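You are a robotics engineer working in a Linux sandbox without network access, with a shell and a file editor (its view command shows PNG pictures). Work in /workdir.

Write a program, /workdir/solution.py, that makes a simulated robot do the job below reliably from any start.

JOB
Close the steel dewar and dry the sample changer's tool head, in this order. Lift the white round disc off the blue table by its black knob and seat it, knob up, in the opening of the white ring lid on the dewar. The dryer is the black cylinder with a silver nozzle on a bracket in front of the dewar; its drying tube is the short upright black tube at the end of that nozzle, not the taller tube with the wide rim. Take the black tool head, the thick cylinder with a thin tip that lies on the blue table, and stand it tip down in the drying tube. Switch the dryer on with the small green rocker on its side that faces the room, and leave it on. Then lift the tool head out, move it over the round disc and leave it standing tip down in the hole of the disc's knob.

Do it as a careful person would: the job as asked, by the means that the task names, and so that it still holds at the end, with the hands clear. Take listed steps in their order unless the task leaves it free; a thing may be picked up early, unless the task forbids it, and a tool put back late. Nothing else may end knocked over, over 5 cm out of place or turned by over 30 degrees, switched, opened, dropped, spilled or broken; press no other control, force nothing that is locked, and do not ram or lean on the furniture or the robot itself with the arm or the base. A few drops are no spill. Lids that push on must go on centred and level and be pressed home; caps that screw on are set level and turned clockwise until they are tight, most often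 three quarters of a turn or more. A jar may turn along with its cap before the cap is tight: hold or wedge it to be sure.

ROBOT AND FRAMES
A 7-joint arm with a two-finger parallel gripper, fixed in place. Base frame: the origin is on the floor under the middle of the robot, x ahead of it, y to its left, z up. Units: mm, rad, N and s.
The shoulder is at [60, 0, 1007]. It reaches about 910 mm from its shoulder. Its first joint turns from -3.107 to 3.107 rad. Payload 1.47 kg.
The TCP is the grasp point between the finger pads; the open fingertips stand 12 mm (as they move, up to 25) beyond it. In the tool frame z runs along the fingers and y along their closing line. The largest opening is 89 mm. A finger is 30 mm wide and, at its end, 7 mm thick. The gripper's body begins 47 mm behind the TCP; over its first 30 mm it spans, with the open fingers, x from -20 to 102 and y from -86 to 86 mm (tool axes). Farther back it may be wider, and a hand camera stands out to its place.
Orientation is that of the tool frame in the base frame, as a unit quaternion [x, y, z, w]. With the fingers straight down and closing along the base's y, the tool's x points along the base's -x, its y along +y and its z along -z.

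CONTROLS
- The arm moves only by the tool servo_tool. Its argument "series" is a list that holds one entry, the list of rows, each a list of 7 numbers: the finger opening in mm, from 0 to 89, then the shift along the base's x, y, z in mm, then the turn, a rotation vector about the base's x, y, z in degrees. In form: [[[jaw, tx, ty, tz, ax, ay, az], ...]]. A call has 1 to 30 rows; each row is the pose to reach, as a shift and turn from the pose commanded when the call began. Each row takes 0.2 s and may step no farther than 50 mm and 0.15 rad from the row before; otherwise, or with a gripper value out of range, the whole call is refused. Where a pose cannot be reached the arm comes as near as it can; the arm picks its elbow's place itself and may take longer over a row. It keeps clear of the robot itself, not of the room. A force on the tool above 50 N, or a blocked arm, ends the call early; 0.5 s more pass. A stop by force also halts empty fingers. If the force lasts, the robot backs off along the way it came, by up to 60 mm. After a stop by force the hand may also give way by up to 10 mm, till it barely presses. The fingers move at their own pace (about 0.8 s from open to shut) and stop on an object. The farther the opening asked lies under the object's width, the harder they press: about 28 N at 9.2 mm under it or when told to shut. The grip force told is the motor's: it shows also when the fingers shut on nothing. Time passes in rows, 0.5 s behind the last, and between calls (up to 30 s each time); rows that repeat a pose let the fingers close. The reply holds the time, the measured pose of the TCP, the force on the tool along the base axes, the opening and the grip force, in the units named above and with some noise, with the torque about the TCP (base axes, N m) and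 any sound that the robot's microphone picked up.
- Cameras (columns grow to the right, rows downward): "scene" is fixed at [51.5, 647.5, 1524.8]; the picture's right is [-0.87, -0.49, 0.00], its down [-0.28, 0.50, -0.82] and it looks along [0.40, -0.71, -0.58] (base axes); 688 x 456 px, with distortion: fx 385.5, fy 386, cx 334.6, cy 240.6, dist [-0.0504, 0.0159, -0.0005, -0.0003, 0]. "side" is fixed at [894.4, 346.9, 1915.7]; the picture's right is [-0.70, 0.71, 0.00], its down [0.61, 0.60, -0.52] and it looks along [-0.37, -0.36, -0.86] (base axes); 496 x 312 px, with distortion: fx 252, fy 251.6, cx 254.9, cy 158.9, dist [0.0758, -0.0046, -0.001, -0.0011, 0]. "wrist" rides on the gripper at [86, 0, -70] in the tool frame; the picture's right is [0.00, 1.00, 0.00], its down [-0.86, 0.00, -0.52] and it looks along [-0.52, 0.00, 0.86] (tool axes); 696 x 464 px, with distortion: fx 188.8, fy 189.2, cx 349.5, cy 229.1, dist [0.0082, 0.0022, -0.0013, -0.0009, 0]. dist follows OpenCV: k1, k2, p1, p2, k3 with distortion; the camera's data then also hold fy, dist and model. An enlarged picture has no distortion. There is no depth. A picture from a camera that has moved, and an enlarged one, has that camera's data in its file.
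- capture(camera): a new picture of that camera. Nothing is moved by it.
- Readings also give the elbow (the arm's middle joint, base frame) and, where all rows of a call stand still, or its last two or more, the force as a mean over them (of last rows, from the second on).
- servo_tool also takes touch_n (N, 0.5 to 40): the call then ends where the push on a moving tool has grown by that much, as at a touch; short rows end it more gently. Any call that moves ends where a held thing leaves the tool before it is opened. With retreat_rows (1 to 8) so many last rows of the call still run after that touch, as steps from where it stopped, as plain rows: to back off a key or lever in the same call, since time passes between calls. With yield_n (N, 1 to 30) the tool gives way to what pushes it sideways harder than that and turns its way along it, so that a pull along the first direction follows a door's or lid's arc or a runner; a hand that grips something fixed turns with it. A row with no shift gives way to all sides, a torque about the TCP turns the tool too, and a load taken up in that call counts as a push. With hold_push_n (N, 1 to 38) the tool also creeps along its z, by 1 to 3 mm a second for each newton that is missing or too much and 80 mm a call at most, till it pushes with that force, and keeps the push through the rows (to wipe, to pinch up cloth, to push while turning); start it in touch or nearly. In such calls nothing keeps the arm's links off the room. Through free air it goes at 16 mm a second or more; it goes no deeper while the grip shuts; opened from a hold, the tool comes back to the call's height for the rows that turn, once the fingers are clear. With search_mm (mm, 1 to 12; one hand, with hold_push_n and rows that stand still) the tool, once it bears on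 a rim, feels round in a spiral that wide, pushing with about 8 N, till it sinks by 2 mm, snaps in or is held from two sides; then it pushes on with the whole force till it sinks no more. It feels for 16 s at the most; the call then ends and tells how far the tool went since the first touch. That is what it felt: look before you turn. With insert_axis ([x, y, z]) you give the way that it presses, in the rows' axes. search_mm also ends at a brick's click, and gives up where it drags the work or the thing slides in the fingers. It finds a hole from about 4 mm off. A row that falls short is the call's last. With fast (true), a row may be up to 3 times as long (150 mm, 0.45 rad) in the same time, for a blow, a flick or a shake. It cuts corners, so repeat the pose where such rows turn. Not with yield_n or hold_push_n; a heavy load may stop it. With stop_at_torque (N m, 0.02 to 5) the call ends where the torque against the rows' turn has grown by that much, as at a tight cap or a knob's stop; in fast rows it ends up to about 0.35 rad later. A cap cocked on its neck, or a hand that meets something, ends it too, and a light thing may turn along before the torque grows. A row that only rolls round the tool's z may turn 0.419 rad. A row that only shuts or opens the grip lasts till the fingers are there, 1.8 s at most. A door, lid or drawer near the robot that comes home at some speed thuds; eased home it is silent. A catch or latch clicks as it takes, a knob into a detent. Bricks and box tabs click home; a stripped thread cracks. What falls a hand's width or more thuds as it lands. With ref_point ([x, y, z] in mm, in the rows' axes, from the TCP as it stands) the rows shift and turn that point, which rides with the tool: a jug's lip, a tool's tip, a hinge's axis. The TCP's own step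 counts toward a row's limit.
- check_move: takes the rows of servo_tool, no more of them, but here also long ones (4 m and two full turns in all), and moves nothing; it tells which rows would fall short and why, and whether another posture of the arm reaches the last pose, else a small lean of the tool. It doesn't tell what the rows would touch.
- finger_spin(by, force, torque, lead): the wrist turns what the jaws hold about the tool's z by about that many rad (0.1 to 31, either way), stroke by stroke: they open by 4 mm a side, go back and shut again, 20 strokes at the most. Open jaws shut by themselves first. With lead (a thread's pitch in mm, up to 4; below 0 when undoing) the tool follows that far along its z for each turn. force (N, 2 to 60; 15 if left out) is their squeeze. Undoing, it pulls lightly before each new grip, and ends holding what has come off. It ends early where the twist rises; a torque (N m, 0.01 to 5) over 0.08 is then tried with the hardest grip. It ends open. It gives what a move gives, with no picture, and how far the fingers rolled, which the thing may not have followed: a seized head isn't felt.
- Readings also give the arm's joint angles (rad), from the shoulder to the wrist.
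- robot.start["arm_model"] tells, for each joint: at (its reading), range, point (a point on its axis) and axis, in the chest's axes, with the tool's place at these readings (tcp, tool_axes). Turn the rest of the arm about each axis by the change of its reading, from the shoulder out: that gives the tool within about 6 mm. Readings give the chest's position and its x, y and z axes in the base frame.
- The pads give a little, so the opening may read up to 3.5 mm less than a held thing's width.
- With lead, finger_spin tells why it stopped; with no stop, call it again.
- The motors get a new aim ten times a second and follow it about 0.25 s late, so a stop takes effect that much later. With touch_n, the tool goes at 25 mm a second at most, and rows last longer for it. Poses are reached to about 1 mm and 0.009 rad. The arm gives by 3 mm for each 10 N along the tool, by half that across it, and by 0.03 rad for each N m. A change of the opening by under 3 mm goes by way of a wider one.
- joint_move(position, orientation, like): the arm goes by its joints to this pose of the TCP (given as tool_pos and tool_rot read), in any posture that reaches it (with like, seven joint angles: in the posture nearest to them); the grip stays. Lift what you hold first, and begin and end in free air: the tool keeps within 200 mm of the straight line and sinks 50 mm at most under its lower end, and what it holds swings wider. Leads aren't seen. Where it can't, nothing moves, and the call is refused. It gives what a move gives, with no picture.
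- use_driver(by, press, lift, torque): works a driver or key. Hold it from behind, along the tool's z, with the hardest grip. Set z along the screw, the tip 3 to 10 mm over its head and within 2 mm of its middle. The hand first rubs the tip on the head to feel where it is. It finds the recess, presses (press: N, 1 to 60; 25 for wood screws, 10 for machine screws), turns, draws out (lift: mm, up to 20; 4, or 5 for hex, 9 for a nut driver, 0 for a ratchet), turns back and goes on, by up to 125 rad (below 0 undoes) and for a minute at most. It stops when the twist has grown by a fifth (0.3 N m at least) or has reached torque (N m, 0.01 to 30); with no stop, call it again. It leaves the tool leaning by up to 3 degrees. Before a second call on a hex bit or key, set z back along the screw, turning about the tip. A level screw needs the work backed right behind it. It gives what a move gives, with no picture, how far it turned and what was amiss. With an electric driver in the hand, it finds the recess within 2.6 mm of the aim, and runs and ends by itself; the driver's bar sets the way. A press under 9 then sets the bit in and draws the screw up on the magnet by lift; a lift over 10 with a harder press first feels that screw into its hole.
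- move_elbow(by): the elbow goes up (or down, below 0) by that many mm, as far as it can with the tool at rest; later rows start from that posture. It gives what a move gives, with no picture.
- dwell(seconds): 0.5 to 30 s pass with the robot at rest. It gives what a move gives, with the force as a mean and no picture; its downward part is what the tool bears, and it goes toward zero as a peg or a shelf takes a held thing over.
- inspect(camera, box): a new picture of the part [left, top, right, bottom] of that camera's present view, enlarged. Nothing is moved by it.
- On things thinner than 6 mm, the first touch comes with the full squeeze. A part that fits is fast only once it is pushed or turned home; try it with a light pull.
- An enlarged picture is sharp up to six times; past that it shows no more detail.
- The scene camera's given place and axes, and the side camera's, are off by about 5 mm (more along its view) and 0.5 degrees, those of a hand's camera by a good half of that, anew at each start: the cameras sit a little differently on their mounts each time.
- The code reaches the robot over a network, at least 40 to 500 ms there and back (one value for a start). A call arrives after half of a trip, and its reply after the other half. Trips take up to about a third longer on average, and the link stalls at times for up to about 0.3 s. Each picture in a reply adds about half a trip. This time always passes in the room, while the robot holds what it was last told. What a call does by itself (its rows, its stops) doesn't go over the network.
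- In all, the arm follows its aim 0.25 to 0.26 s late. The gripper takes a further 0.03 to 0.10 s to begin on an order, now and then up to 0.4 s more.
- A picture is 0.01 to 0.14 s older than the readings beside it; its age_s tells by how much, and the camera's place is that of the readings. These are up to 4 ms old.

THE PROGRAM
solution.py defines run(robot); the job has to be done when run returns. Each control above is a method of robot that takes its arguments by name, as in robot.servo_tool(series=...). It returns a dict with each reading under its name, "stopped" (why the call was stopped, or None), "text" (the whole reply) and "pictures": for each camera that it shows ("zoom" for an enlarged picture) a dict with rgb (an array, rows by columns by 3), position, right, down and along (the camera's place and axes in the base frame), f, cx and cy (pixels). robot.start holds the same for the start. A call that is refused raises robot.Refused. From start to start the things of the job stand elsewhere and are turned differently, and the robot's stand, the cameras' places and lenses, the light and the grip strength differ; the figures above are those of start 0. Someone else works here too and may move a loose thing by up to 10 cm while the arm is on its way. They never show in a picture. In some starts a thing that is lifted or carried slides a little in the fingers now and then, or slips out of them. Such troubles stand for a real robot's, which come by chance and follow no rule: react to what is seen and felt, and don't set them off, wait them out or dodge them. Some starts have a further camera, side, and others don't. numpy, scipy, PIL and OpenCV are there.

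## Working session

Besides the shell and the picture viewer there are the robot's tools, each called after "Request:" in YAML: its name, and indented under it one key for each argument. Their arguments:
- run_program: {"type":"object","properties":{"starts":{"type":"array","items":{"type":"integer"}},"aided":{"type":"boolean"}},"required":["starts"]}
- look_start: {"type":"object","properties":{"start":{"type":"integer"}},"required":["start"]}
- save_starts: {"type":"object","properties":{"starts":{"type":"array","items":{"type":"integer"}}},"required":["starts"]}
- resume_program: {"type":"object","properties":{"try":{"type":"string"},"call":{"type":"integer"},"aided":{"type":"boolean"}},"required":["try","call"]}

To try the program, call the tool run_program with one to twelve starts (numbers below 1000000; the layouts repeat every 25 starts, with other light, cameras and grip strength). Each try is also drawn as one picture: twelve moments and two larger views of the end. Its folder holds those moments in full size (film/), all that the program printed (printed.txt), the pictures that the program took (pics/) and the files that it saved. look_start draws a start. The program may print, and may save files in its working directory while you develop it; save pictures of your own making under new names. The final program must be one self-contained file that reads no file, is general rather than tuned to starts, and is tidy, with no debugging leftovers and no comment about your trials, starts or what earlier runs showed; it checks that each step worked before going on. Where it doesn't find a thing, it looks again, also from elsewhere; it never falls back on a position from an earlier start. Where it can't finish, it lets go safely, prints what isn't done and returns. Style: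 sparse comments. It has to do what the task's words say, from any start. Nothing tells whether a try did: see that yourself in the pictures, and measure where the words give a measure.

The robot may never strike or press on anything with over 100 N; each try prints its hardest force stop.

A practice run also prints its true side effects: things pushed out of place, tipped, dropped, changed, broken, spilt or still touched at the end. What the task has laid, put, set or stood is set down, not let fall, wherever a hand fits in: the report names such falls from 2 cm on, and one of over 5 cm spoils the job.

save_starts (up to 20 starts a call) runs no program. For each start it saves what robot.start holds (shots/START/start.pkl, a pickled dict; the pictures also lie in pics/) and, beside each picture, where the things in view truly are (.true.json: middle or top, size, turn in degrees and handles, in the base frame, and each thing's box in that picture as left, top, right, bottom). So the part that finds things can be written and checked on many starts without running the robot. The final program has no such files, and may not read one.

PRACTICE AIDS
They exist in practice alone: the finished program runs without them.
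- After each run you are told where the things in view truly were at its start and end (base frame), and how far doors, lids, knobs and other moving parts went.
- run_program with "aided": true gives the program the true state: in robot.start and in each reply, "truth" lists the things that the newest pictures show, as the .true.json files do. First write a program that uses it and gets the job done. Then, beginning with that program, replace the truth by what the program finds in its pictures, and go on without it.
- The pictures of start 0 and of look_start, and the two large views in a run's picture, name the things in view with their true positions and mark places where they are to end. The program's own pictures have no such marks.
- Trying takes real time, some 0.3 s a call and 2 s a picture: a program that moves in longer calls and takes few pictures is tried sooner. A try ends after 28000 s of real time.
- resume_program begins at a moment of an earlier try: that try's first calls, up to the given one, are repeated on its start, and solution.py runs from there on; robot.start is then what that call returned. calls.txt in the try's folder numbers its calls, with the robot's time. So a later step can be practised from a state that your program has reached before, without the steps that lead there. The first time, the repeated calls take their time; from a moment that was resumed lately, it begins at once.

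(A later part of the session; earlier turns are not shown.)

Request:
run_program:
  starts: [4,2]
  aided: false

```text
start 4: the program ran to its end; ended at 362 s after 209 calls; force stops 0; side effects: none; picture: runs/021_start4/film.png
truly, at the start (base frame, mm): round disc middle [242.0, 647.0, 815.0], turned -149.0 degrees; ring lid seat top [528.0, 362.0, 1008.0], turned -45.0 degrees; tool head middle [56.0, 795.0, 825.0], turned -45.0 degrees; drying tube top [628.0, -84.0, 882.0], turned -45.0 degrees; disc port top [242.0, 647.0, 786.0], turned -149.0 degrees; ring lid middle [528.0, 362.0, 1005.0], turned -45.0 degrees
truly, at the end (base frame, mm): round disc middle [247.0, 647.0, 815.0], turned -142.0 degrees; ring lid seat top [528.0, 362.0, 1008.0], turned -45.0 degrees; tool head middle [56.0, 795.0, 825.0], turned -45.0 degrees; drying tube top [628.0, -84.0, 882.0], turned -45.0 degrees; disc port top [247.0, 647.0, 786.0], turned -142.0 degrees; right shutter lamp middle [406.0, 723.0, 885.0], turned -45.0 degrees; x-ray lamp middle [363.0, 787.0, 885.0], turned -45.0 degrees; yellow cable tag middle [409.0, 484.0, 825.0], turned to 0.0 degrees (shut -70.0, open 70.0); spot lamp lead middle [487.0, 642.0, 883.0]; left shutter lamp middle [336.0, 869.0, 885.0], turned -45.0 degrees; lamp lead middle [425.0, 800.0, 809.0]; lamp lead middle [458.0, 759.0, 809.0]; lamp lead middle [401.0, 854.0, 809.0]; small spot lamp middle [540.0, 660.0, 943.0], turned -45.0 degrees; left mirror knob middle [408.0, 921.0, 1039.0], turned to 0.0 degrees (shut -150.0, open 150.0); green sample puck middle [546.0, 437.0, 862.0], turned -45.0 degrees
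truly, parts that move: dryer switch turns from 12 (shut) to -12 (open) degrees: 12 at the start, 12 to 12 on the way, 12 at the end; left mirror knob turns from -150 (shut) to 150 (open) degrees: 0 at the start, 0 to 0 on the way, 0 at the end; right mirror knob turns from -150 (shut) to 150 (open) degrees: 40 at the start, 40 to 40 on the way, 40 at the end; cream cable tag turns from -70 (shut) to 70 (open) degrees: -0 at the start, -0 to -0 on the way, -0 at the end; yellow cable tag turns from -70 (shut) to 70 (open) degrees: 0 at the start, 0 to 0 on the way, 0 at the end
2 0 F10 G22  0.4,26.4/0.8,-0.1 o70.7  0.5,26.4/0.7,-0.1 o70.7  0.5,26.5/0.7,-0.1 o70.7  0.5,26.4/0.7,-0.1 o70.7  |  0.4,26.4/0.7,-0.1 o70.7  0.7,26.6/0.6,-0.0 o70.7  0.5,26.4/0.7,-0.0 o70.7
5 0 F6 G22  0.5,26.6/0.7,0.0 o70.8  0.4,26.5/0.7,-0.1 o70.8  0.6,26.5/0.7,0.1 o70.8  0.6,26.5/0.7,0.1 o70.8  |  0.5,26.5/0.7,0.1 o70.8  LOST
5 66 F9 G11  0.9,26.5/0.8,0.0 o70.7  1.0,26.5/0.6,-0.1 o70.7  1.0,26.5/0.6,-0.0 o70.7  1.0,26.5/0.6,-0.1 o70.7  |  LOST
2 0 F7 G22  0.7,26.6/0.6,-0.1 o70.8  0.7,26.4/0.6,-0.1 o70.8  0.7,26.4/0.7,-0.1 o70.8  0.7,26.4/0.7,-0.1 o70.8  |  0.8,27.5/0.6,-0.2 o70.5  0.7,27.4/0.7,-0.1 o70.5  0.7,27.4/0.7,-0.1 o70.5
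5 0 F10 G22  -0.6,26.7/0.8,-0.0 o70.6  -0.5,26.7/0.7,-0.1 o70.6  -0.8,26.5/0.9,0.0 o70.6  -0.8,26.5/0.9,-0.0 o70.6  |  -0.5,26.7/0.7,-0.1 o70.6  -0.8,26.5/0.8,-0.0 o70.6  -0.8,26.5/0.8,0.0 o70.6
5 66 F10 G11  0.2,26.6/1.0,0.1 o70.4  0.3,26.6/0.9,-0.0 o70.4  0.3,26.6/0.8,0.0 o70.4  0.3,26.6/0.8,0.0 o70.4  |  -3.8,27.9/1.3,0.1 o70.4  -3.7,28.0/1.3,0.2 o70.4  -3.6,28.1/1.2,0.1 o70.4

start 2: the program ran to its end; ended at 378 s after 197 calls; force stops 0; side effects: none; picture: runs/021_start2/film.png
truly, at the start (base frame, mm): round disc middle [288.0, 515.0, 815.0], turned -36.0 degrees; ring lid seat top [528.0, 291.0, 1008.0], turned -45.0 degrees; tool head middle [56.0, 724.0, 825.0], turned -45.0 degrees; drying tube top [628.0, -154.0, 882.0], turned -45.0 degrees; dryer switch middle [491.0, -71.0, 863.0], turned to 12.0 degrees (shut 12.0, open -12.0); disc port top [288.0, 515.0, 786.0], turned -36.0 degrees; ring lid middle [528.0, 291.0, 1005.0], turned -45.0 degrees
truly, at the end (base frame, mm): round disc middle [265.0, 536.0, 815.0], turned -32.0 degrees; ring lid seat top [528.0, 291.0, 1008.0], turned -45.0 degrees; tool head middle [56.0, 724.0, 825.0], turned -45.0 degrees; drying tube top [628.0, -154.0, 882.0], turned -45.0 degrees; disc port top [265.0, 536.0, 786.0], turned -32.0 degrees; right shutter lamp middle [406.0, 652.0, 885.0], turned -45.0 degrees; yellow cable tag middle [409.0, 413.0, 825.0], turned to 0.0 degrees (shut -70.0, open 70.0); spot lamp lead middle [487.0, 572.0, 883.0]; x-ray lamp middle [373.0, 736.0, 885.0], turned -44.0 degrees; lamp lead middle [458.0, 689.0, 809.0]; lamp lead middle [429.0, 736.0, 808.0]; left shutter lamp middle [336.0, 798.0, 885.0], turned -45.0 degrees; small spot lamp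 middle [540.0, 589.0, 943.0], turned -45.0 degrees; green sample puck middle [546.0, 366.0, 862.0], turned -45.0 degrees; right mirror knob middle [564.0, 701.0, 1033.0], turned to 40.0 degrees (shut -150.0, open 150.0); ring lid middle [528.0, 291.0, 1005.0], turned -45.0 degrees
truly, parts that move: dryer switch turns from 12 (shut) to -12 (open) degrees: 12 at the start, 12 to 12 on the way, 12 at the end; right mirror knob turns from -150 (shut) to 150 (open) degrees: 40 at the start, 40 to 40 on the way, 40 at the end; yellow cable tag turns from -70 (shut) to 70 (open) degrees: 0 at the start, 0 to 0 on the way, 0 at the end; cream cable tag turns from -70 (shut) to 70 (open) degrees: -0 at the start, -0 to -0 on the way, -0 at the end; left mirror knob turns from -150 (shut) to 150 (open) degrees: 0 at the start, 0 to 0 on the way, 0 at the end
2 0 F6 G28  1.0,26.3/0.5,0.0 o70.4  1.0,26.3/0.4,-0.0 o70.4  1.1,26.3/0.4,0.0 o70.4  1.0,26.3/0.4,-0.0 o70.4  |  0.8,26.2/0.5,-0.1 o70.4  0.8,26.1/0.5,0.0 o70.4  1.0,26.3/0.4,0.0 o70.4
5 0 F10 G28  -0.1,26.2/0.5,0.0 o70.3  -0.1,26.2/0.6,0.1 o70.3  -0.0,26.2/0.6,-0.0 o70.3  0.0,26.2/0.5,-0.0 o70.3  |  0.0,26.2/0.5,-0.1 o70.3  0.1,26.3/0.5,0.1 o70.3  0.1,26.3/0.5,0.1 o70.3
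5 66 F12 G16  0.9,26.2/0.6,-0.0 o70.5  1.0,26.2/0.5,-0.0 o70.5  0.9,26.2/0.5,-0.0 o70.5  0.9,26.2/0.5,-0.0 o70.5  |  0.9,26.2/0.5,-0.0 o70.5  1.0,26.2/0.5,-0.1 o70.5  -1.3,28.2/-0.9,0.9 o70.5
2 0 F7 G28  0.4,26.3/0.4,0.0 o70.8  0.5,26.3/0.4,-0.0 o70.8  0.5,26.3/0.4,-0.0 o70.8  0.5,26.3/0.4,-0.0 o70.8  |  LOST
5 0 F19 G22  2.8,24.6/3.0,0.2 o0.0  LOST
5 66 F10 G16  0.8,26.3/0.6,-0.0 o70.4  1.0,26.4/0.4,0.0 o70.4  1.0,26.4/0.4,-0.0 o70.4  1.0,26.4/0.4,-0.0 o70.4  |  0.8,26.3/0.5,-0.0 o70.4  0.8,26.3/0.5,-0.0 o70.4  1.0,26.4/0.4,0.0 o70.4
```

```bash
cd /workdir && cat mk.sh && sh mk.sh final && wc -l src/*.py solution.py && cat src/a_base.py src/b_arm.py
```

```text
# sh mk.sh dev | final
cd /workdir
if [ "$1" = final ]; then cat src/a_base.py src/b_arm.py src/c_vision.py src/d_job.py > solution.py
else cat src/a_base.py src/b_arm.py src/c_vision.py src/d_job.py src/dev_spy.py src/dev_wrap.py > solution.py; fi
python3 -c "import ast;ast.parse(open('/workdir/solution.py').read())" && wc -l solution.py
832 solution.py
   80 src/a_base.py
  135 src/aided_main.py
  185 src/b_arm.py
  291 src/c_vision.py
  276 src/d_job.py
   33 src/dev_spy.py
   34 src/dev_wrap.py
   26 src/exp2.py
   31 src/exp3.py
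   36 src/exp_main.py
  832 solution.py
 1959 total
"""Close the dewar, dry the tool head and stand it in the disc. Units: mm, degrees, N."""
from copy import copy
from itertools import cycle
from typing import NamedTuple

import cv2
import numpy as np
from scipy.ndimage import gaussian_filter1d
from scipy.optimize import least_squares
from scipy.spatial.transform import Rotation

UP = np.array([0.0, 0.0, 1.0])
OPEN, SHUT = 89.0, 0.0
TABLE, SEAT, MOUTH = 800.0, 1008.0, 926.5  # heights of the table, the seat in the lid and the tube's mouth
CLEAR, CARRY = 1160.0, 1260.0  # heights at which the empty hand and the hand with the tool head cross the station
DISC_TOP, KNOB_TOP = 8.0, 31.0  # above the disc's underside
TIP, HEAD = 45.0, -121.0  # the tool head's tip and the place to grip it, along its axis from its shoulder
SLANT = 40.0  # between the fingers and the held tool head: the wrist camera then sees the tip


class Trouble(Exception):
    """A step did not work out."""


def unit(v):
    v = np.asarray(v, float)
    return v / np.linalg.norm(v, axis=-1, keepdims=True)


def norm(v):
    return float(np.linalg.norm(v))


def dot(a, b):
    return (a * b).sum(-1)


def turn(vector):
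    return Rotation.from_rotvec(vector, degrees=True).as_matrix()


def turn_vector(matrix):
    return Rotation.from_matrix(matrix).as_rotvec(degrees=True)


def bearing(v):
    return float(np.degrees(np.arctan2(v[1], v[0])))


def heading(azimuth):
    return turn(azimuth * UP)[:, 0]


def angle(a, b):
    return float(np.degrees(np.arccos(np.clip(unit(a) @ unit(b), -1, 1))))


def wrap(degrees):
    return (degrees + 180) % 360 - 180


def swing(a, b):
    """The shortest rotation that takes direction a to direction b."""
    axis = np.cross(a, b)
    return turn(unit(axis) * angle(a, b)) if norm(axis) > 1e-9 else np.eye(3)


def aim(azimuth, tilt, roll=0.0):
    """Fingers tilted from straight down toward the azimuth; unrolled, the camera is on top."""
    return turn(azimuth * UP) @ turn([0, -tilt, 0]) @ np.diag([1.0, -1.0, -1.0]) @ turn(roll * UP)


def at_height(point, z):
    return np.array([point[0], point[1], z])


def fingertip(opening):
    """How far the fingertips stand beyond the TCP."""
    return float(np.interp(opening, [0, 28, 57, 72, 80, 89], [24.4, 25, 21.9, 18.1, 15.7, 12.4]))


class Kinematics:
    def __init__(self, start):
        model = start["arm_model"]
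        chest, origin = np.array(start["chest axes"]).T, np.array(start["chest position"])
        self.zero = np.array(model["at"])
        self.low, self.high = np.array(model["range"]).T
        self.points = np.array(model["point"]) @ chest.T + origin
        self.axes = unit(np.array(model["axis"]) @ chest.T)
        self.tcp = chest @ model["tcp"] + origin
        self.rot = Rotation.from_matrix(chest @ np.array(model["tool_axes"]).T).as_matrix()
        self.shoulder = self.points[0]

    def forward(self, q):
        steps = Rotation.from_rotvec(self.axes * (q - self.zero)[:, None]).as_matrix()
        rot, shift, points, axes = np.eye(3), np.zeros(3), [], []
        for point, axis, step in zip(self.points, self.axes, steps):
            points.append(rot @ point + shift)
            axes.append(rot @ axis)
            shift = shift + rot @ (point - step @ point)
            rot = rot @ step
        return rot @ self.tcp + shift, rot @ self.rot, np.array(points), np.array(axes)

    def _strain(self, q):
        """Residuals that favour an upright elbow, a plain wrist and room to the joints' ends."""
        room = np.minimum(q - self.low, self.high - q)
        stretch = max(0.0, 1.0 - q[3])
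        return np.r_[q[2], 0.35 * q[4], 3 * np.maximum(0, 0.4 - room), 3 * stretch]

    def posture(self, pos, rot, near):
        """The most comfortable joint angles for a pose and their cost, or (None, inf)."""
        def residuals(q):
            p, r = self.forward(q)[:2]
            return np.r_[p - pos, 4 * turn_vector(r @ rot.T), self._strain(q)]

        azimuth = np.radians(bearing(pos - self.shoulder))
        best = None, np.inf
        for roll in (0.0, 2.2, -2.2):
            seed = np.clip([azimuth, 0.3, 0, 1.6, 0, 0.9, roll], self.low + 0.1, self.high - 0.1)
            fit = least_squares(residuals, seed, bounds=(self.low, self.high), max_nfev=40, ftol=1e-4)
            cost = norm(fit.fun[6:]) ** 2 + 0.002 * norm(fit.x - near) ** 2
            if norm(fit.fun[:6]) < 1.5 and cost < best[1]:
                best = fit.x, cost
        return best


class Arm:
    def __init__(self, robot):
        self.robot = robot
        self.state = robot.start
        self.model = Kinematics(robot.start)
        self.jaw = OPEN
        self.heard = ""
        self.commanded = self.pos, self.rot

    @property
    def pos(self):
        return np.array(self.state["tool_pos"], float)

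    @property
    def rot(self):
        return Rotation.from_quat(self.state["tool_rot"]).as_matrix()

    @property
    def joints(self):
        return np.array(self.state["joint angles"], float)

    @property
    def opening(self):
        return self.state["opening"]

    @property
    def holding(self):
        return self.jaw == SHUT and self.opening > 20

    def radial(self, point):
        return bearing(point - self.model.shoulder)

    def _note(self, reply, commanded):
        self.state = reply
        followed = not reply["stopped"] and self._is_at(*commanded)
        self.commanded = commanded if followed else (self.pos, self.rot)
        self.heard += " ".join(line for line in reply["text"].splitlines() if line.startswith("heard"))
        return reply["stopped"]

    def _rows(self, poses, **options):
        """Passes through the poses, one a row. Returns why it stopped early, or None."""
        for first in range(0, len(poses), 30):
            part, (pos, rot) = poses[first:first + 30], self.commanded
            rows = [[self.jaw, *(p - pos), *turn_vector(r @ rot.T)] for p, r in part]
            stopped = self._note(self.robot.servo_tool(series=[np.round(rows, 4).tolist()], **options), part[-1])
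            if stopped:
                return stopped
        return None

    def line(self, pos, rot=None, step=25.0, touch=None):
        """Moves the TCP straight to a pose. Returns why it stopped early, or None."""
        start, first = self.commanded
        twist = np.zeros(3) if rot is None else turn_vector(rot @ first.T)
        count = int(max(norm(pos - start) / step, norm(twist) / 5)) + 1
        poses = [(start + (pos - start) * k, turn(twist * k) @ first) for k in np.arange(1, count + 1) / count]
        return self._rows(poses, **({"touch_n": touch} if touch else {}))

    def move(self, pos, rot=None, step=25.0):
        """A straight move through free air that has to arrive."""
        rot = self.commanded[1] if rot is None else rot
        stopped = self.line(pos, rot, step)
        if stopped:
            raise Trouble("a move was stopped: " + stopped)
        if not self._is_at(pos, rot):
            self.travel(pos, rot)

    def feel(self, shift, force, step=2.0):
        """Moves slowly by the shift, or until a touch. Returns whether it touched."""
        return bool(self.line(self.commanded[0] + shift, step=step, touch=force))

    def _is_at(self, pos, rot):
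        return norm(pos - self.pos) < 6 and norm(turn_vector(rot @ self.rot.T)) < 2.5

    def travel(self, pos, rot):
        """Goes by the joints, in short legs, to a comfortable posture at the pose."""
        start = self.joints
        goal = self.model.posture(pos, rot, start)[0]
        if goal is None:
            raise Trouble("a pose is out of reach")
        change = goal - start
        legs = int(abs(change[0] + change[2]) / 0.9) + 1
        for leg in range(1, legs + 1):
            q = start + change * leg / legs
            p, r = (pos, rot) if leg == legs else self.model.forward(q)[:2]
            try:
                stopped = self._note(self.robot.joint_move(
                    position=p.tolist(), orientation=Rotation.from_matrix(r).as_quat().tolist(), like=q.tolist()), (p, r))
            except self.robot.Refused:
                count = int(np.abs(q - self.joints).sum() / 0.06) + 2
                path = np.linspace(self.joints, q, count)[1:]
                stopped = self._rows([self.model.forward(k)[:2] for k in path])
            if stopped:
                raise Trouble("a move was stopped: " + stopped)
        if not self._is_at(pos, rot):
            self.line(pos, rot)
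        if not self._is_at(pos, rot):
            raise Trouble("the arm fell short of a pose")

    def go(self, pos, rot, height=CLEAR):
        """Goes up, across over the furniture, and down."""
        if self.pos[2] < height - 50:
            self.move(self.within_reach(at_height(self.pos, height), self.rot))
        if pos[2] < height - 50:
            self.travel(self.within_reach(at_height(pos, height), rot), rot)
            self.move(pos, rot)
        else:
            self.travel(pos, rot)

    def reaches(self, pos, rot, bend=0.7):
        q = self.model.posture(pos, rot, self.joints)[0]
        return q is not None and q[3] > bend

    def within_reach(self, pos, rot):
        """The position, drawn toward the robot until the elbow stays well bent."""
        inward = -heading(self.radial(pos))
        for pull in range(0, 300, 30):
            if self.reaches(pos + pull * inward, rot, bend=1.0):
                break
        return pos + pull * inward

    def leaned(self, pos, rot):
        """The orientation, leaned outward no more than it takes to reach the position."""
        for lean in range(0, 16, 2):
            leaned = swing(-UP, aim(self.radial(pos), lean)[:, 2]) @ rot
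            if self.reaches(pos, leaned):
                return leaned
        raise Trouble("a pose is out of reach")

    def grip(self, opening):
        self.jaw = float(opening)
        self._rows([self.commanded])

    def rest(self, seconds):
        self._note(self.robot.dwell(seconds=seconds), self.commanded)

    def weight(self):
        self.rest(0.8)
        return -self.state["mean force"][2]
```

```bash
cd /workdir && cat src/c_vision.py
```

```text
class Pose(NamedTuple):
    """Where a round thing is: a point on its axis, and the axis."""
    origin: np.ndarray
    axis: np.ndarray = UP

    def at(self, distance):
        return self.origin + distance * self.axis


class Picture:
    def __init__(self, data):
        self.rgb = np.asarray(data["rgb"], np.float32)
        self.eye = np.array(data["position"], float)
        self.axes = Rotation.from_matrix([data["right"], data["down"], data["along"]]).as_matrix()
        self.focal = np.array([data["f"], data.get("fy", data["f"])])
        self.middle = np.array([data["cx"], data["cy"]])
        self.dist = np.array(data.get("dist", np.zeros(5)), float)

    def remount(self, error):
        """Corrects the camera's place by a shift and a turn, both in its own axes."""
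        self.eye = self.eye + error[:3] @ self.axes
        self.axes = turn(error[3:]).T @ self.axes
        return self

    def project(self, points):
        local = (points - self.eye) @ self.axes.T
        xy = np.clip(local[..., :2] / np.maximum(local[..., 2:], 1e-3), -2.2, 2.2)
        k1, k2, p1, p2, _ = self.dist
        square = (xy * xy).sum(-1, keepdims=True)
        xy = xy * (1 + square * (k1 + square * k2) + 2 * xy @ [[p2], [p1]]) + square * [p2, p1]
        return self.middle + self.focal * xy

    def shades(self, points, tone):
        """A mix of the colour channels at points in the room; nan outside the picture."""
        pixels = self.project(points).astype(np.float32)
        return cv2.remap(self.rgb @ np.float32(tone), pixels, None, cv2.INTER_LINEAR, borderValue=np.nan)


class Shape:
    """The edges by which a round thing is known, as samples along its rims and walls."""

    def __init__(self, *edges, tone=(0.33, 0.34, 0.33)):
        self.level, self.radius, self.phase, self.light, self.cap, self.is_wall = np.vstack(edges).T
        self.tone = tone

    @staticmethod
    def ring(level, radius, light, count):
        """A whole circle; light is 1 where its outside is the lighter side, else -1."""
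        return [[level, radius, phase, light, 0, 0] for phase in np.arange(count) * 360 / count]

    @staticmethod
    def end(level, radius, cap, phases):
        """The outline of a dark cylinder's end that faces along (1) or against (-1) the axis."""
        return [[level, radius, side * phase, 1, cap, 0] for phase in phases for side in (1, -1)]

    @staticmethod
    def wall(first, last, radius, count):
        """Both sides of a dark cylinder."""
        return [[level, radius, side, 1, 0, 1] for level in np.linspace(first, last, count) for side in (1, -1)]

    def outline(self, pose, eye):
        """Edge points and, square to the line of sight, their directions toward the lighter side."""
        origin, axis = pose.origin[..., None, :], pose.axis[..., None, :]
        height = dot(eye - origin, axis)
        toward = eye - origin - height[..., None] * axis + 1e-6
        grazing = np.arccos(np.minimum(self.radius / np.linalg.norm(toward, axis=-1), 1))
        phase = np.radians(np.where(self.cap * (height - self.level) > 0, 180 - self.phase, self.phase))
        phase = np.where(self.is_wall, self.phase * grazing, phase)[..., None]
        radial = np.cos(phase) * unit(toward) + np.sin(phase) * np.cross(axis, unit(toward))
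        points = origin + self.level[:, None] * axis + self.radius[:, None] * radial
        across = unit(np.cross(np.where(self.is_wall[:, None], axis, np.cross(axis, radial)), points - eye))
        return points, across * (self.light * np.sign(dot(across, radial + self.cap[:, None] * axis)))[..., None]

    def match(self, picture, poses, reach):
        """For many poses, how well the shades this far to either side of the edges agree: -1 to 1."""
        origins, axes = np.broadcast_arrays(*poses)
        scores = []
        for k in range(0, len(origins), 4000):
            points, across = self.outline(Pose(origins[k:k + 4000], axes[k:k + 4000]), picture.eye)
            light, dark = (picture.shades(points + side * reach * across, self.tone) for side in (1, -1))
            scores.append(np.nan_to_num(np.tanh(8 * (light - dark) / (abs(light + dark) + 20))).mean(-1))
        return np.concatenate(scores)

    def search(self, picture, poses, reach, count=4):
        """The best few poses, well apart from each other."""
        origins, axes = np.broadcast_arrays(*poses)
        scores, found = self.match(picture, poses, reach), []
        for _ in range(count):
            k = scores.argmax()
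            if scores[k] > 0.2:
                found.append(Pose(origins[k], axes[k]))
            scores[(np.linalg.norm(origins - origins[k], axis=1) < 3 * reach) & (axes @ axes[k] > 0.998)] = 0
        return found

    def edges(self, picture, pose, reach):
        """Model points, the planes of sight of the edges seen near them, and each point's gap to its plane."""
        points, across = self.outline(pose, picture.eye)
        pixel = norm(points.mean(0) - picture.eye) / picture.focal[0]
        steps = np.arange(-reach - 2 * pixel, reach + 2 * pixel, pixel / 4)
        shades = picture.shades(points[:, None] + steps[:, None] * across[:, None], self.tone)
        seen = np.isfinite(shades).all(1)
        points, across, shades = points[seen], across[seen], shades[seen]
        slope = gaussian_filter1d(shades, 4, order=1)
        peak = (slope > np.roll(slope, 1, 1)) & (slope >= np.roll(slope, -1, 1)) & (abs(steps) < reach + pixel)
        strength = peak * 14 * slope / (abs(shades) + 25)
        best = (np.sqrt(np.maximum(strength, 0)) / (1 + (steps / (reach + pixel)) ** 2)).argmax(1)
        clear = strength[np.arange(len(best)), best] > 0.06
        return points[clear], across[clear], -steps[best[clear]], max(pixel, 0.4), seen.sum()

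    def fit(self, pictures, pose, slack, reach=6.0, mount_slack=(1e-6, 1e-6)):
        """Refines a pose. slack is how far it may be off: sideways, in height, in tilt and in heading.
        Returns the pose, the share of the edges that agree with it, and the camera's mounting error."""
        stiffness = 1 / np.repeat([*slack, *mount_slack], [2, 1, 2, 1, 3, 3]) ** 2
        total = np.zeros(12)
        for window in np.r_[reach, np.geomspace(reach, 1.0, 5), 1.0]:
            views = [copy(picture).remount(total[6:]) for picture in pictures]
            rows, gaps, pixels, seen = [], [], [], 0
            for view in views:
                points, across, gap, pixel, count = self.edges(view, pose, window)
                spin = np.radians(np.cross(points - pose.origin, across))
                pan = np.radians(np.cross(across, points - view.eye))
                rows.append(np.hstack([across, spin, -across @ view.axes.T, pan @ view.axes.T]))
                gaps.append(gap)
                pixels.append(np.full(len(gap), pixel))
                seen += max(count, 0.7 * len(self.level))
            rows, gaps, pixels = np.vstack(rows), np.concatenate(gaps), np.concatenate(pixels)
            step = np.zeros(12)
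            for scale in np.geomspace(window / 2, window / 8, 6):
                weights = 1 / (1 + ((gaps + rows @ step) / (scale + pixels / 3)) ** 2) ** 2 / pixels ** 2
                step = -np.linalg.solve(rows.T * weights @ rows + np.diag(stiffness),
                                        rows.T * weights @ gaps + stiffness * total)
            total += step
            pose = Pose(pose.origin + step[:3], turn(step[3:6]) @ pose.axis)
        return pose, (abs(gaps + rows @ step) < 0.8 * pixels + 0.2).sum() / seen, total[6:]

    def best(self, picture, poses, reach, slack):
        """The best fitting pose near any of these and its quality, or (None, 0)."""
        fits = [self.fit([picture], pose, slack, reach + 1)[:2] for pose in self.search(picture, poses, reach)]
        return max(fits, key=lambda fit: fit[1], default=(None, 0.0))


def grid(centre, half, step):
    """Points of a level circular patch."""
    ticks = np.arange(-half, half + step / 2, step)
    offsets = np.stack(np.meshgrid(ticks, ticks, [0.0]), -1).reshape(-1, 3)
    return centre + offsets[np.linalg.norm(offsets, axis=1) <= half + step / 2]


def combine(origins, axes):
    return Pose(np.repeat(origins, len(axes), 0), np.tile(axes, (len(origins), 1)))


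def around(pose, half, step, spread=0):
    """Poses shifted up to half sideways and turned up to spread about the vertical."""
    axes = [turn(k * UP) @ pose.axis for k in np.arange(-spread, spread + 0.1, 0.75 * step)]
    return combine(grid(pose.origin, half, step), axes)


class Thing(NamedTuple):
    name: str
    sketch: Shape  # a few edges, for searching wide pictures
    shape: Shape
    step: float  # of that search
    span: tuple  # levels along the axis, and the radius round them, that a close-up has to show
    slack: tuple
    quality: float


# Origins: the seat in the lid, the underside of the disc, the tube's mouth, the shoulder behind the tool's tip.
ring, end, wall = Shape.ring, Shape.end, Shape.wall
KNOB_EDGES = ring(11.9, 35.8, 1, 32) + ring(31, 21.4, -1, 24) + ring(31, 10.5, 1, 16)
HEAD_EDGES = end(-139.5, 28, -1, (10, 30, 50)) + wall(-136, -109, 28, 8)
BODY_EDGES = end(-106, 28, 1, (50, 56, 62, 68)) + end(-95.6, 19.6, 1, (56, 63, 70)) + wall(-78, -5, 14.55, 14)
TIP_EDGES = end(-0.2, 14.55, 1, (34, 41, 48, 55)) + wall(18, 43, 5.7, 6) + end(45, 5.7, 1, (5, 20, 35, 50))
NOT_BLACK, BLUE = (-0.5, 0, 1.5), (-1, 0, 1.15)

LID = Thing("ring lid", Shape(ring(-2.3, 84.6, 1, 16), ring(9.8, 157.2, -1, 20)),
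            Shape(ring(-2.3, 84.6, 1, 60), ring(9.8, 157.2, -1, 60)), 10, ([5], 170), (20, 10, 0.01, 0.01), 0.6)
DISC = Thing("disc", Shape(ring(11.9, 35.8, 1, 12), ring(6.6, 95, -1, 20)),
             Shape(KNOB_EDGES, ring(6.6, 95, -1, 48)), 10, ([10], 110), (20, 5, 3, 0.01), 0.5)
TUBE = Thing("drying tube", Shape(ring(0, 14.5, 1, 12), ring(0, 19.8, 1, 12)),
             Shape(ring(0, 14.5, 1, 36), ring(0, 19.8, 1, 24)), 3, ([0], 60), (5, 0.5, 0.01, 0.01), 0.65)
TOOL = Thing("tool head",
             Shape(wall(-130, -112, 28, 2), end(-106, 28, 1, [50]), wall(-82, -8, 14.55, 6), end(0, 14.55, 1, [45]),
                   wall(22, 36, 5.7, 2), end(45, 5.7, 1, [10]), tone=BLUE),
             Shape(HEAD_EDGES, BODY_EDGES, TIP_EDGES, tone=NOT_BLACK), 8, ([-130, 40], 45), (10, 1, 0.3, 10), 0.6)
KNOB = Shape(KNOB_EDGES)
STANDING_TOOL = Shape(HEAD_EDGES, BODY_EDGES, tone=NOT_BLACK)
HELD_TOOL = Shape(BODY_EDGES, TIP_EDGES, tone=NOT_BLACK)


def green_patch(picture):
    """The line of sight to the largest green patch and its height as an angle, or None."""
    red, green, blue = cv2.split(cv2.GaussianBlur(picture.rgb, (0, 0), 1))
    mask = (green > 1.45 * red + 8) & (green > 1.15 * blue + 2)
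    boxes = cv2.connectedComponentsWithStats(mask.astype(np.uint8))[2][1:]
    if not len(boxes) or boxes[:, 4].max() < 40:
        return None
    box = boxes[boxes[:, 4].argmax()]
    middle = box[:2] + (box[2:4] - 1) / 2
    return unit(np.r_[(middle - picture.middle) / picture.focal, 1] @ picture.axes), box[3] / picture.focal[1]


class Eye:
    """The wrist camera."""

    def __init__(self, robot, arm):
        self.robot, self.arm = robot, arm
        self.lens = Picture(robot.start["pictures"]["wrist"])
        self.place, self.axes = (self.lens.eye - arm.pos) @ arm.rot, self.lens.axes @ arm.rot
        self.error = np.zeros(6)

    def face(self, target, side, tilt, distance):
        """Takes the camera to where it sees the target above the fingers."""
        rot = aim(self.arm.radial(target) + side, tilt)
        pos = target - rot @ (distance * unit(self.axes[2] - 0.14 * self.axes[1]) + self.place)
        self.arm.go(self.arm.within_reach(at_height(pos, max(pos[2], CLEAR - 45)), rot), rot)

    def wide(self):
        return Picture(self.robot.capture(camera="wrist")["pictures"]["wrist"]).remount(self.error)

    def zoom(self, pose, levels, radius):
        """A close-up of everything within the radius of these levels on a pose's axis."""
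        lens = self.lens
        lens.eye, lens.axes = self.arm.pos + self.arm.rot @ self.place, self.axes @ self.arm.rot.T
        offsets = radius * np.vstack([lens.axes[:2], -lens.axes[:2]])
        pixels = lens.project(np.vstack([pose.at(level) + offsets for level in levels]))
        corner = np.array(lens.rgb.shape[1::-1]) - 1
        box = np.r_[np.clip(pixels.min(0), 0, corner - 40), np.clip(pixels.max(0), 40, corner)]
        reply = self.robot.inspect(camera="wrist", box=box.astype(int).tolist())
        return Picture(reply["pictures"]["zoom"]).remount(self.error)

    def measure(self, thing, rough, half=18):
        """The thing's pose from a close-up, or None if it is not near the rough pose."""
        step = 0.3 * thing.step
        poses = around(rough, half, step, 12 * (thing is TOOL))
        pose, quality = thing.shape.best(self.zoom(rough, *thing.span), poses, step, thing.slack)
        return pose if quality > thing.quality else None

    def locate(self, thing, hints):
        """Searches round the hinted poses, then all round the robot, each time from another side."""
        sweep = [hints[-1]._replace(origin=at_height(self.arm.model.shoulder + 560 * heading(k), hints[-1].origin[2]))
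                 for k in (45, 0, 90, -45, -90)]
        for hint, (side, tilt) in zip(hints + hints[-1:] + sweep, cycle([(0, 35), (-25, 42), (25, 28)])):
            self.face(hint.origin, side, tilt, 320)
            poses = around(hint, 240, thing.step, 180 * (thing is TOOL))
            for rough in thing.sketch.search(self.wide(), poses, 0.85 * thing.step):
                pose = self.measure(thing, rough)
                if pose:
                    return pose
        raise Trouble(f"the {thing.name} is not to be found")

    def calibrate(self, lid):
        """Views the lid from four sides, which gives its place and the camera's true mounting."""
        self.error, pictures = np.zeros(6), []
        for side, tilt in ((0, 35), (-70, 35), (0, 8), (70, 35)):
            self.face(lid.origin, side, tilt, 270)
            pictures.append(self.zoom(lid, *LID.span))
        lid, quality, error = LID.shape.fit(pictures, lid, (20, 0.1, 0.01, 0.01), 8, (5, 0.5))
        if quality < LID.quality:
            raise Trouble("the views of the ring lid do not agree")
        self.error = error
        return Pose(at_height(lid.origin, SEAT))

    def held_disc(self):
        self.arm.rest(0.6)
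        pos, rot = self.arm.pos, self.arm.rot
        rough = Pose(pos + rot[:, 2] * (fingertip(self.arm.opening) + DISC_TOP), -rot[:, 2])
        poses = rough._replace(origin=rough.origin + np.arange(-16, 17)[:, None] * rot[:, 0])
        pose, quality = KNOB.best(self.zoom(rough, [15], 60), poses, 1.5, (2, 0.01, 0.01, 0.01))
        return pose if quality > 0.35 else rough

    def held_tool(self):
        self.arm.rest(0.6)
        pos, rot = self.arm.pos, self.arm.rot
        slant, x, z = np.mgrid[6:62:1.5, -18:31:3, -12:43:3].reshape(3, -1)
        axes = np.c_[np.sin(np.radians(slant)), 0 * slant, np.cos(np.radians(slant))] @ rot.T
        poses = Pose(pos + np.c_[x, 0 * x, z] @ rot.T - HEAD * axes, axes)
        picture = self.zoom(Pose(pos, rot @ turn([0, SLANT, 0])[:, 2]), [15, 190], 35)
        pose, quality = HELD_TOOL.best(picture, poses, 2.5, (20, 20, 10, 10))
        if quality < 0.65:
            raise Trouble("the tool head is not seen in the fingers")
        return pose

    def standing_tool(self, hole):
        """The pose of the tool head if it stands in the hole, else None."""
        poses = combine(grid(hole, 8, 4), unit(grid(-140 * UP, 28, 3.5)))
        pose, quality = STANDING_TOOL.best(self.zoom(Pose(hole), [0, 130], 45), poses, 2.5, (4, 2, 10, 10))
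        return pose if quality > 0.6 and norm(pose.origin - hole) < 14 else None
```

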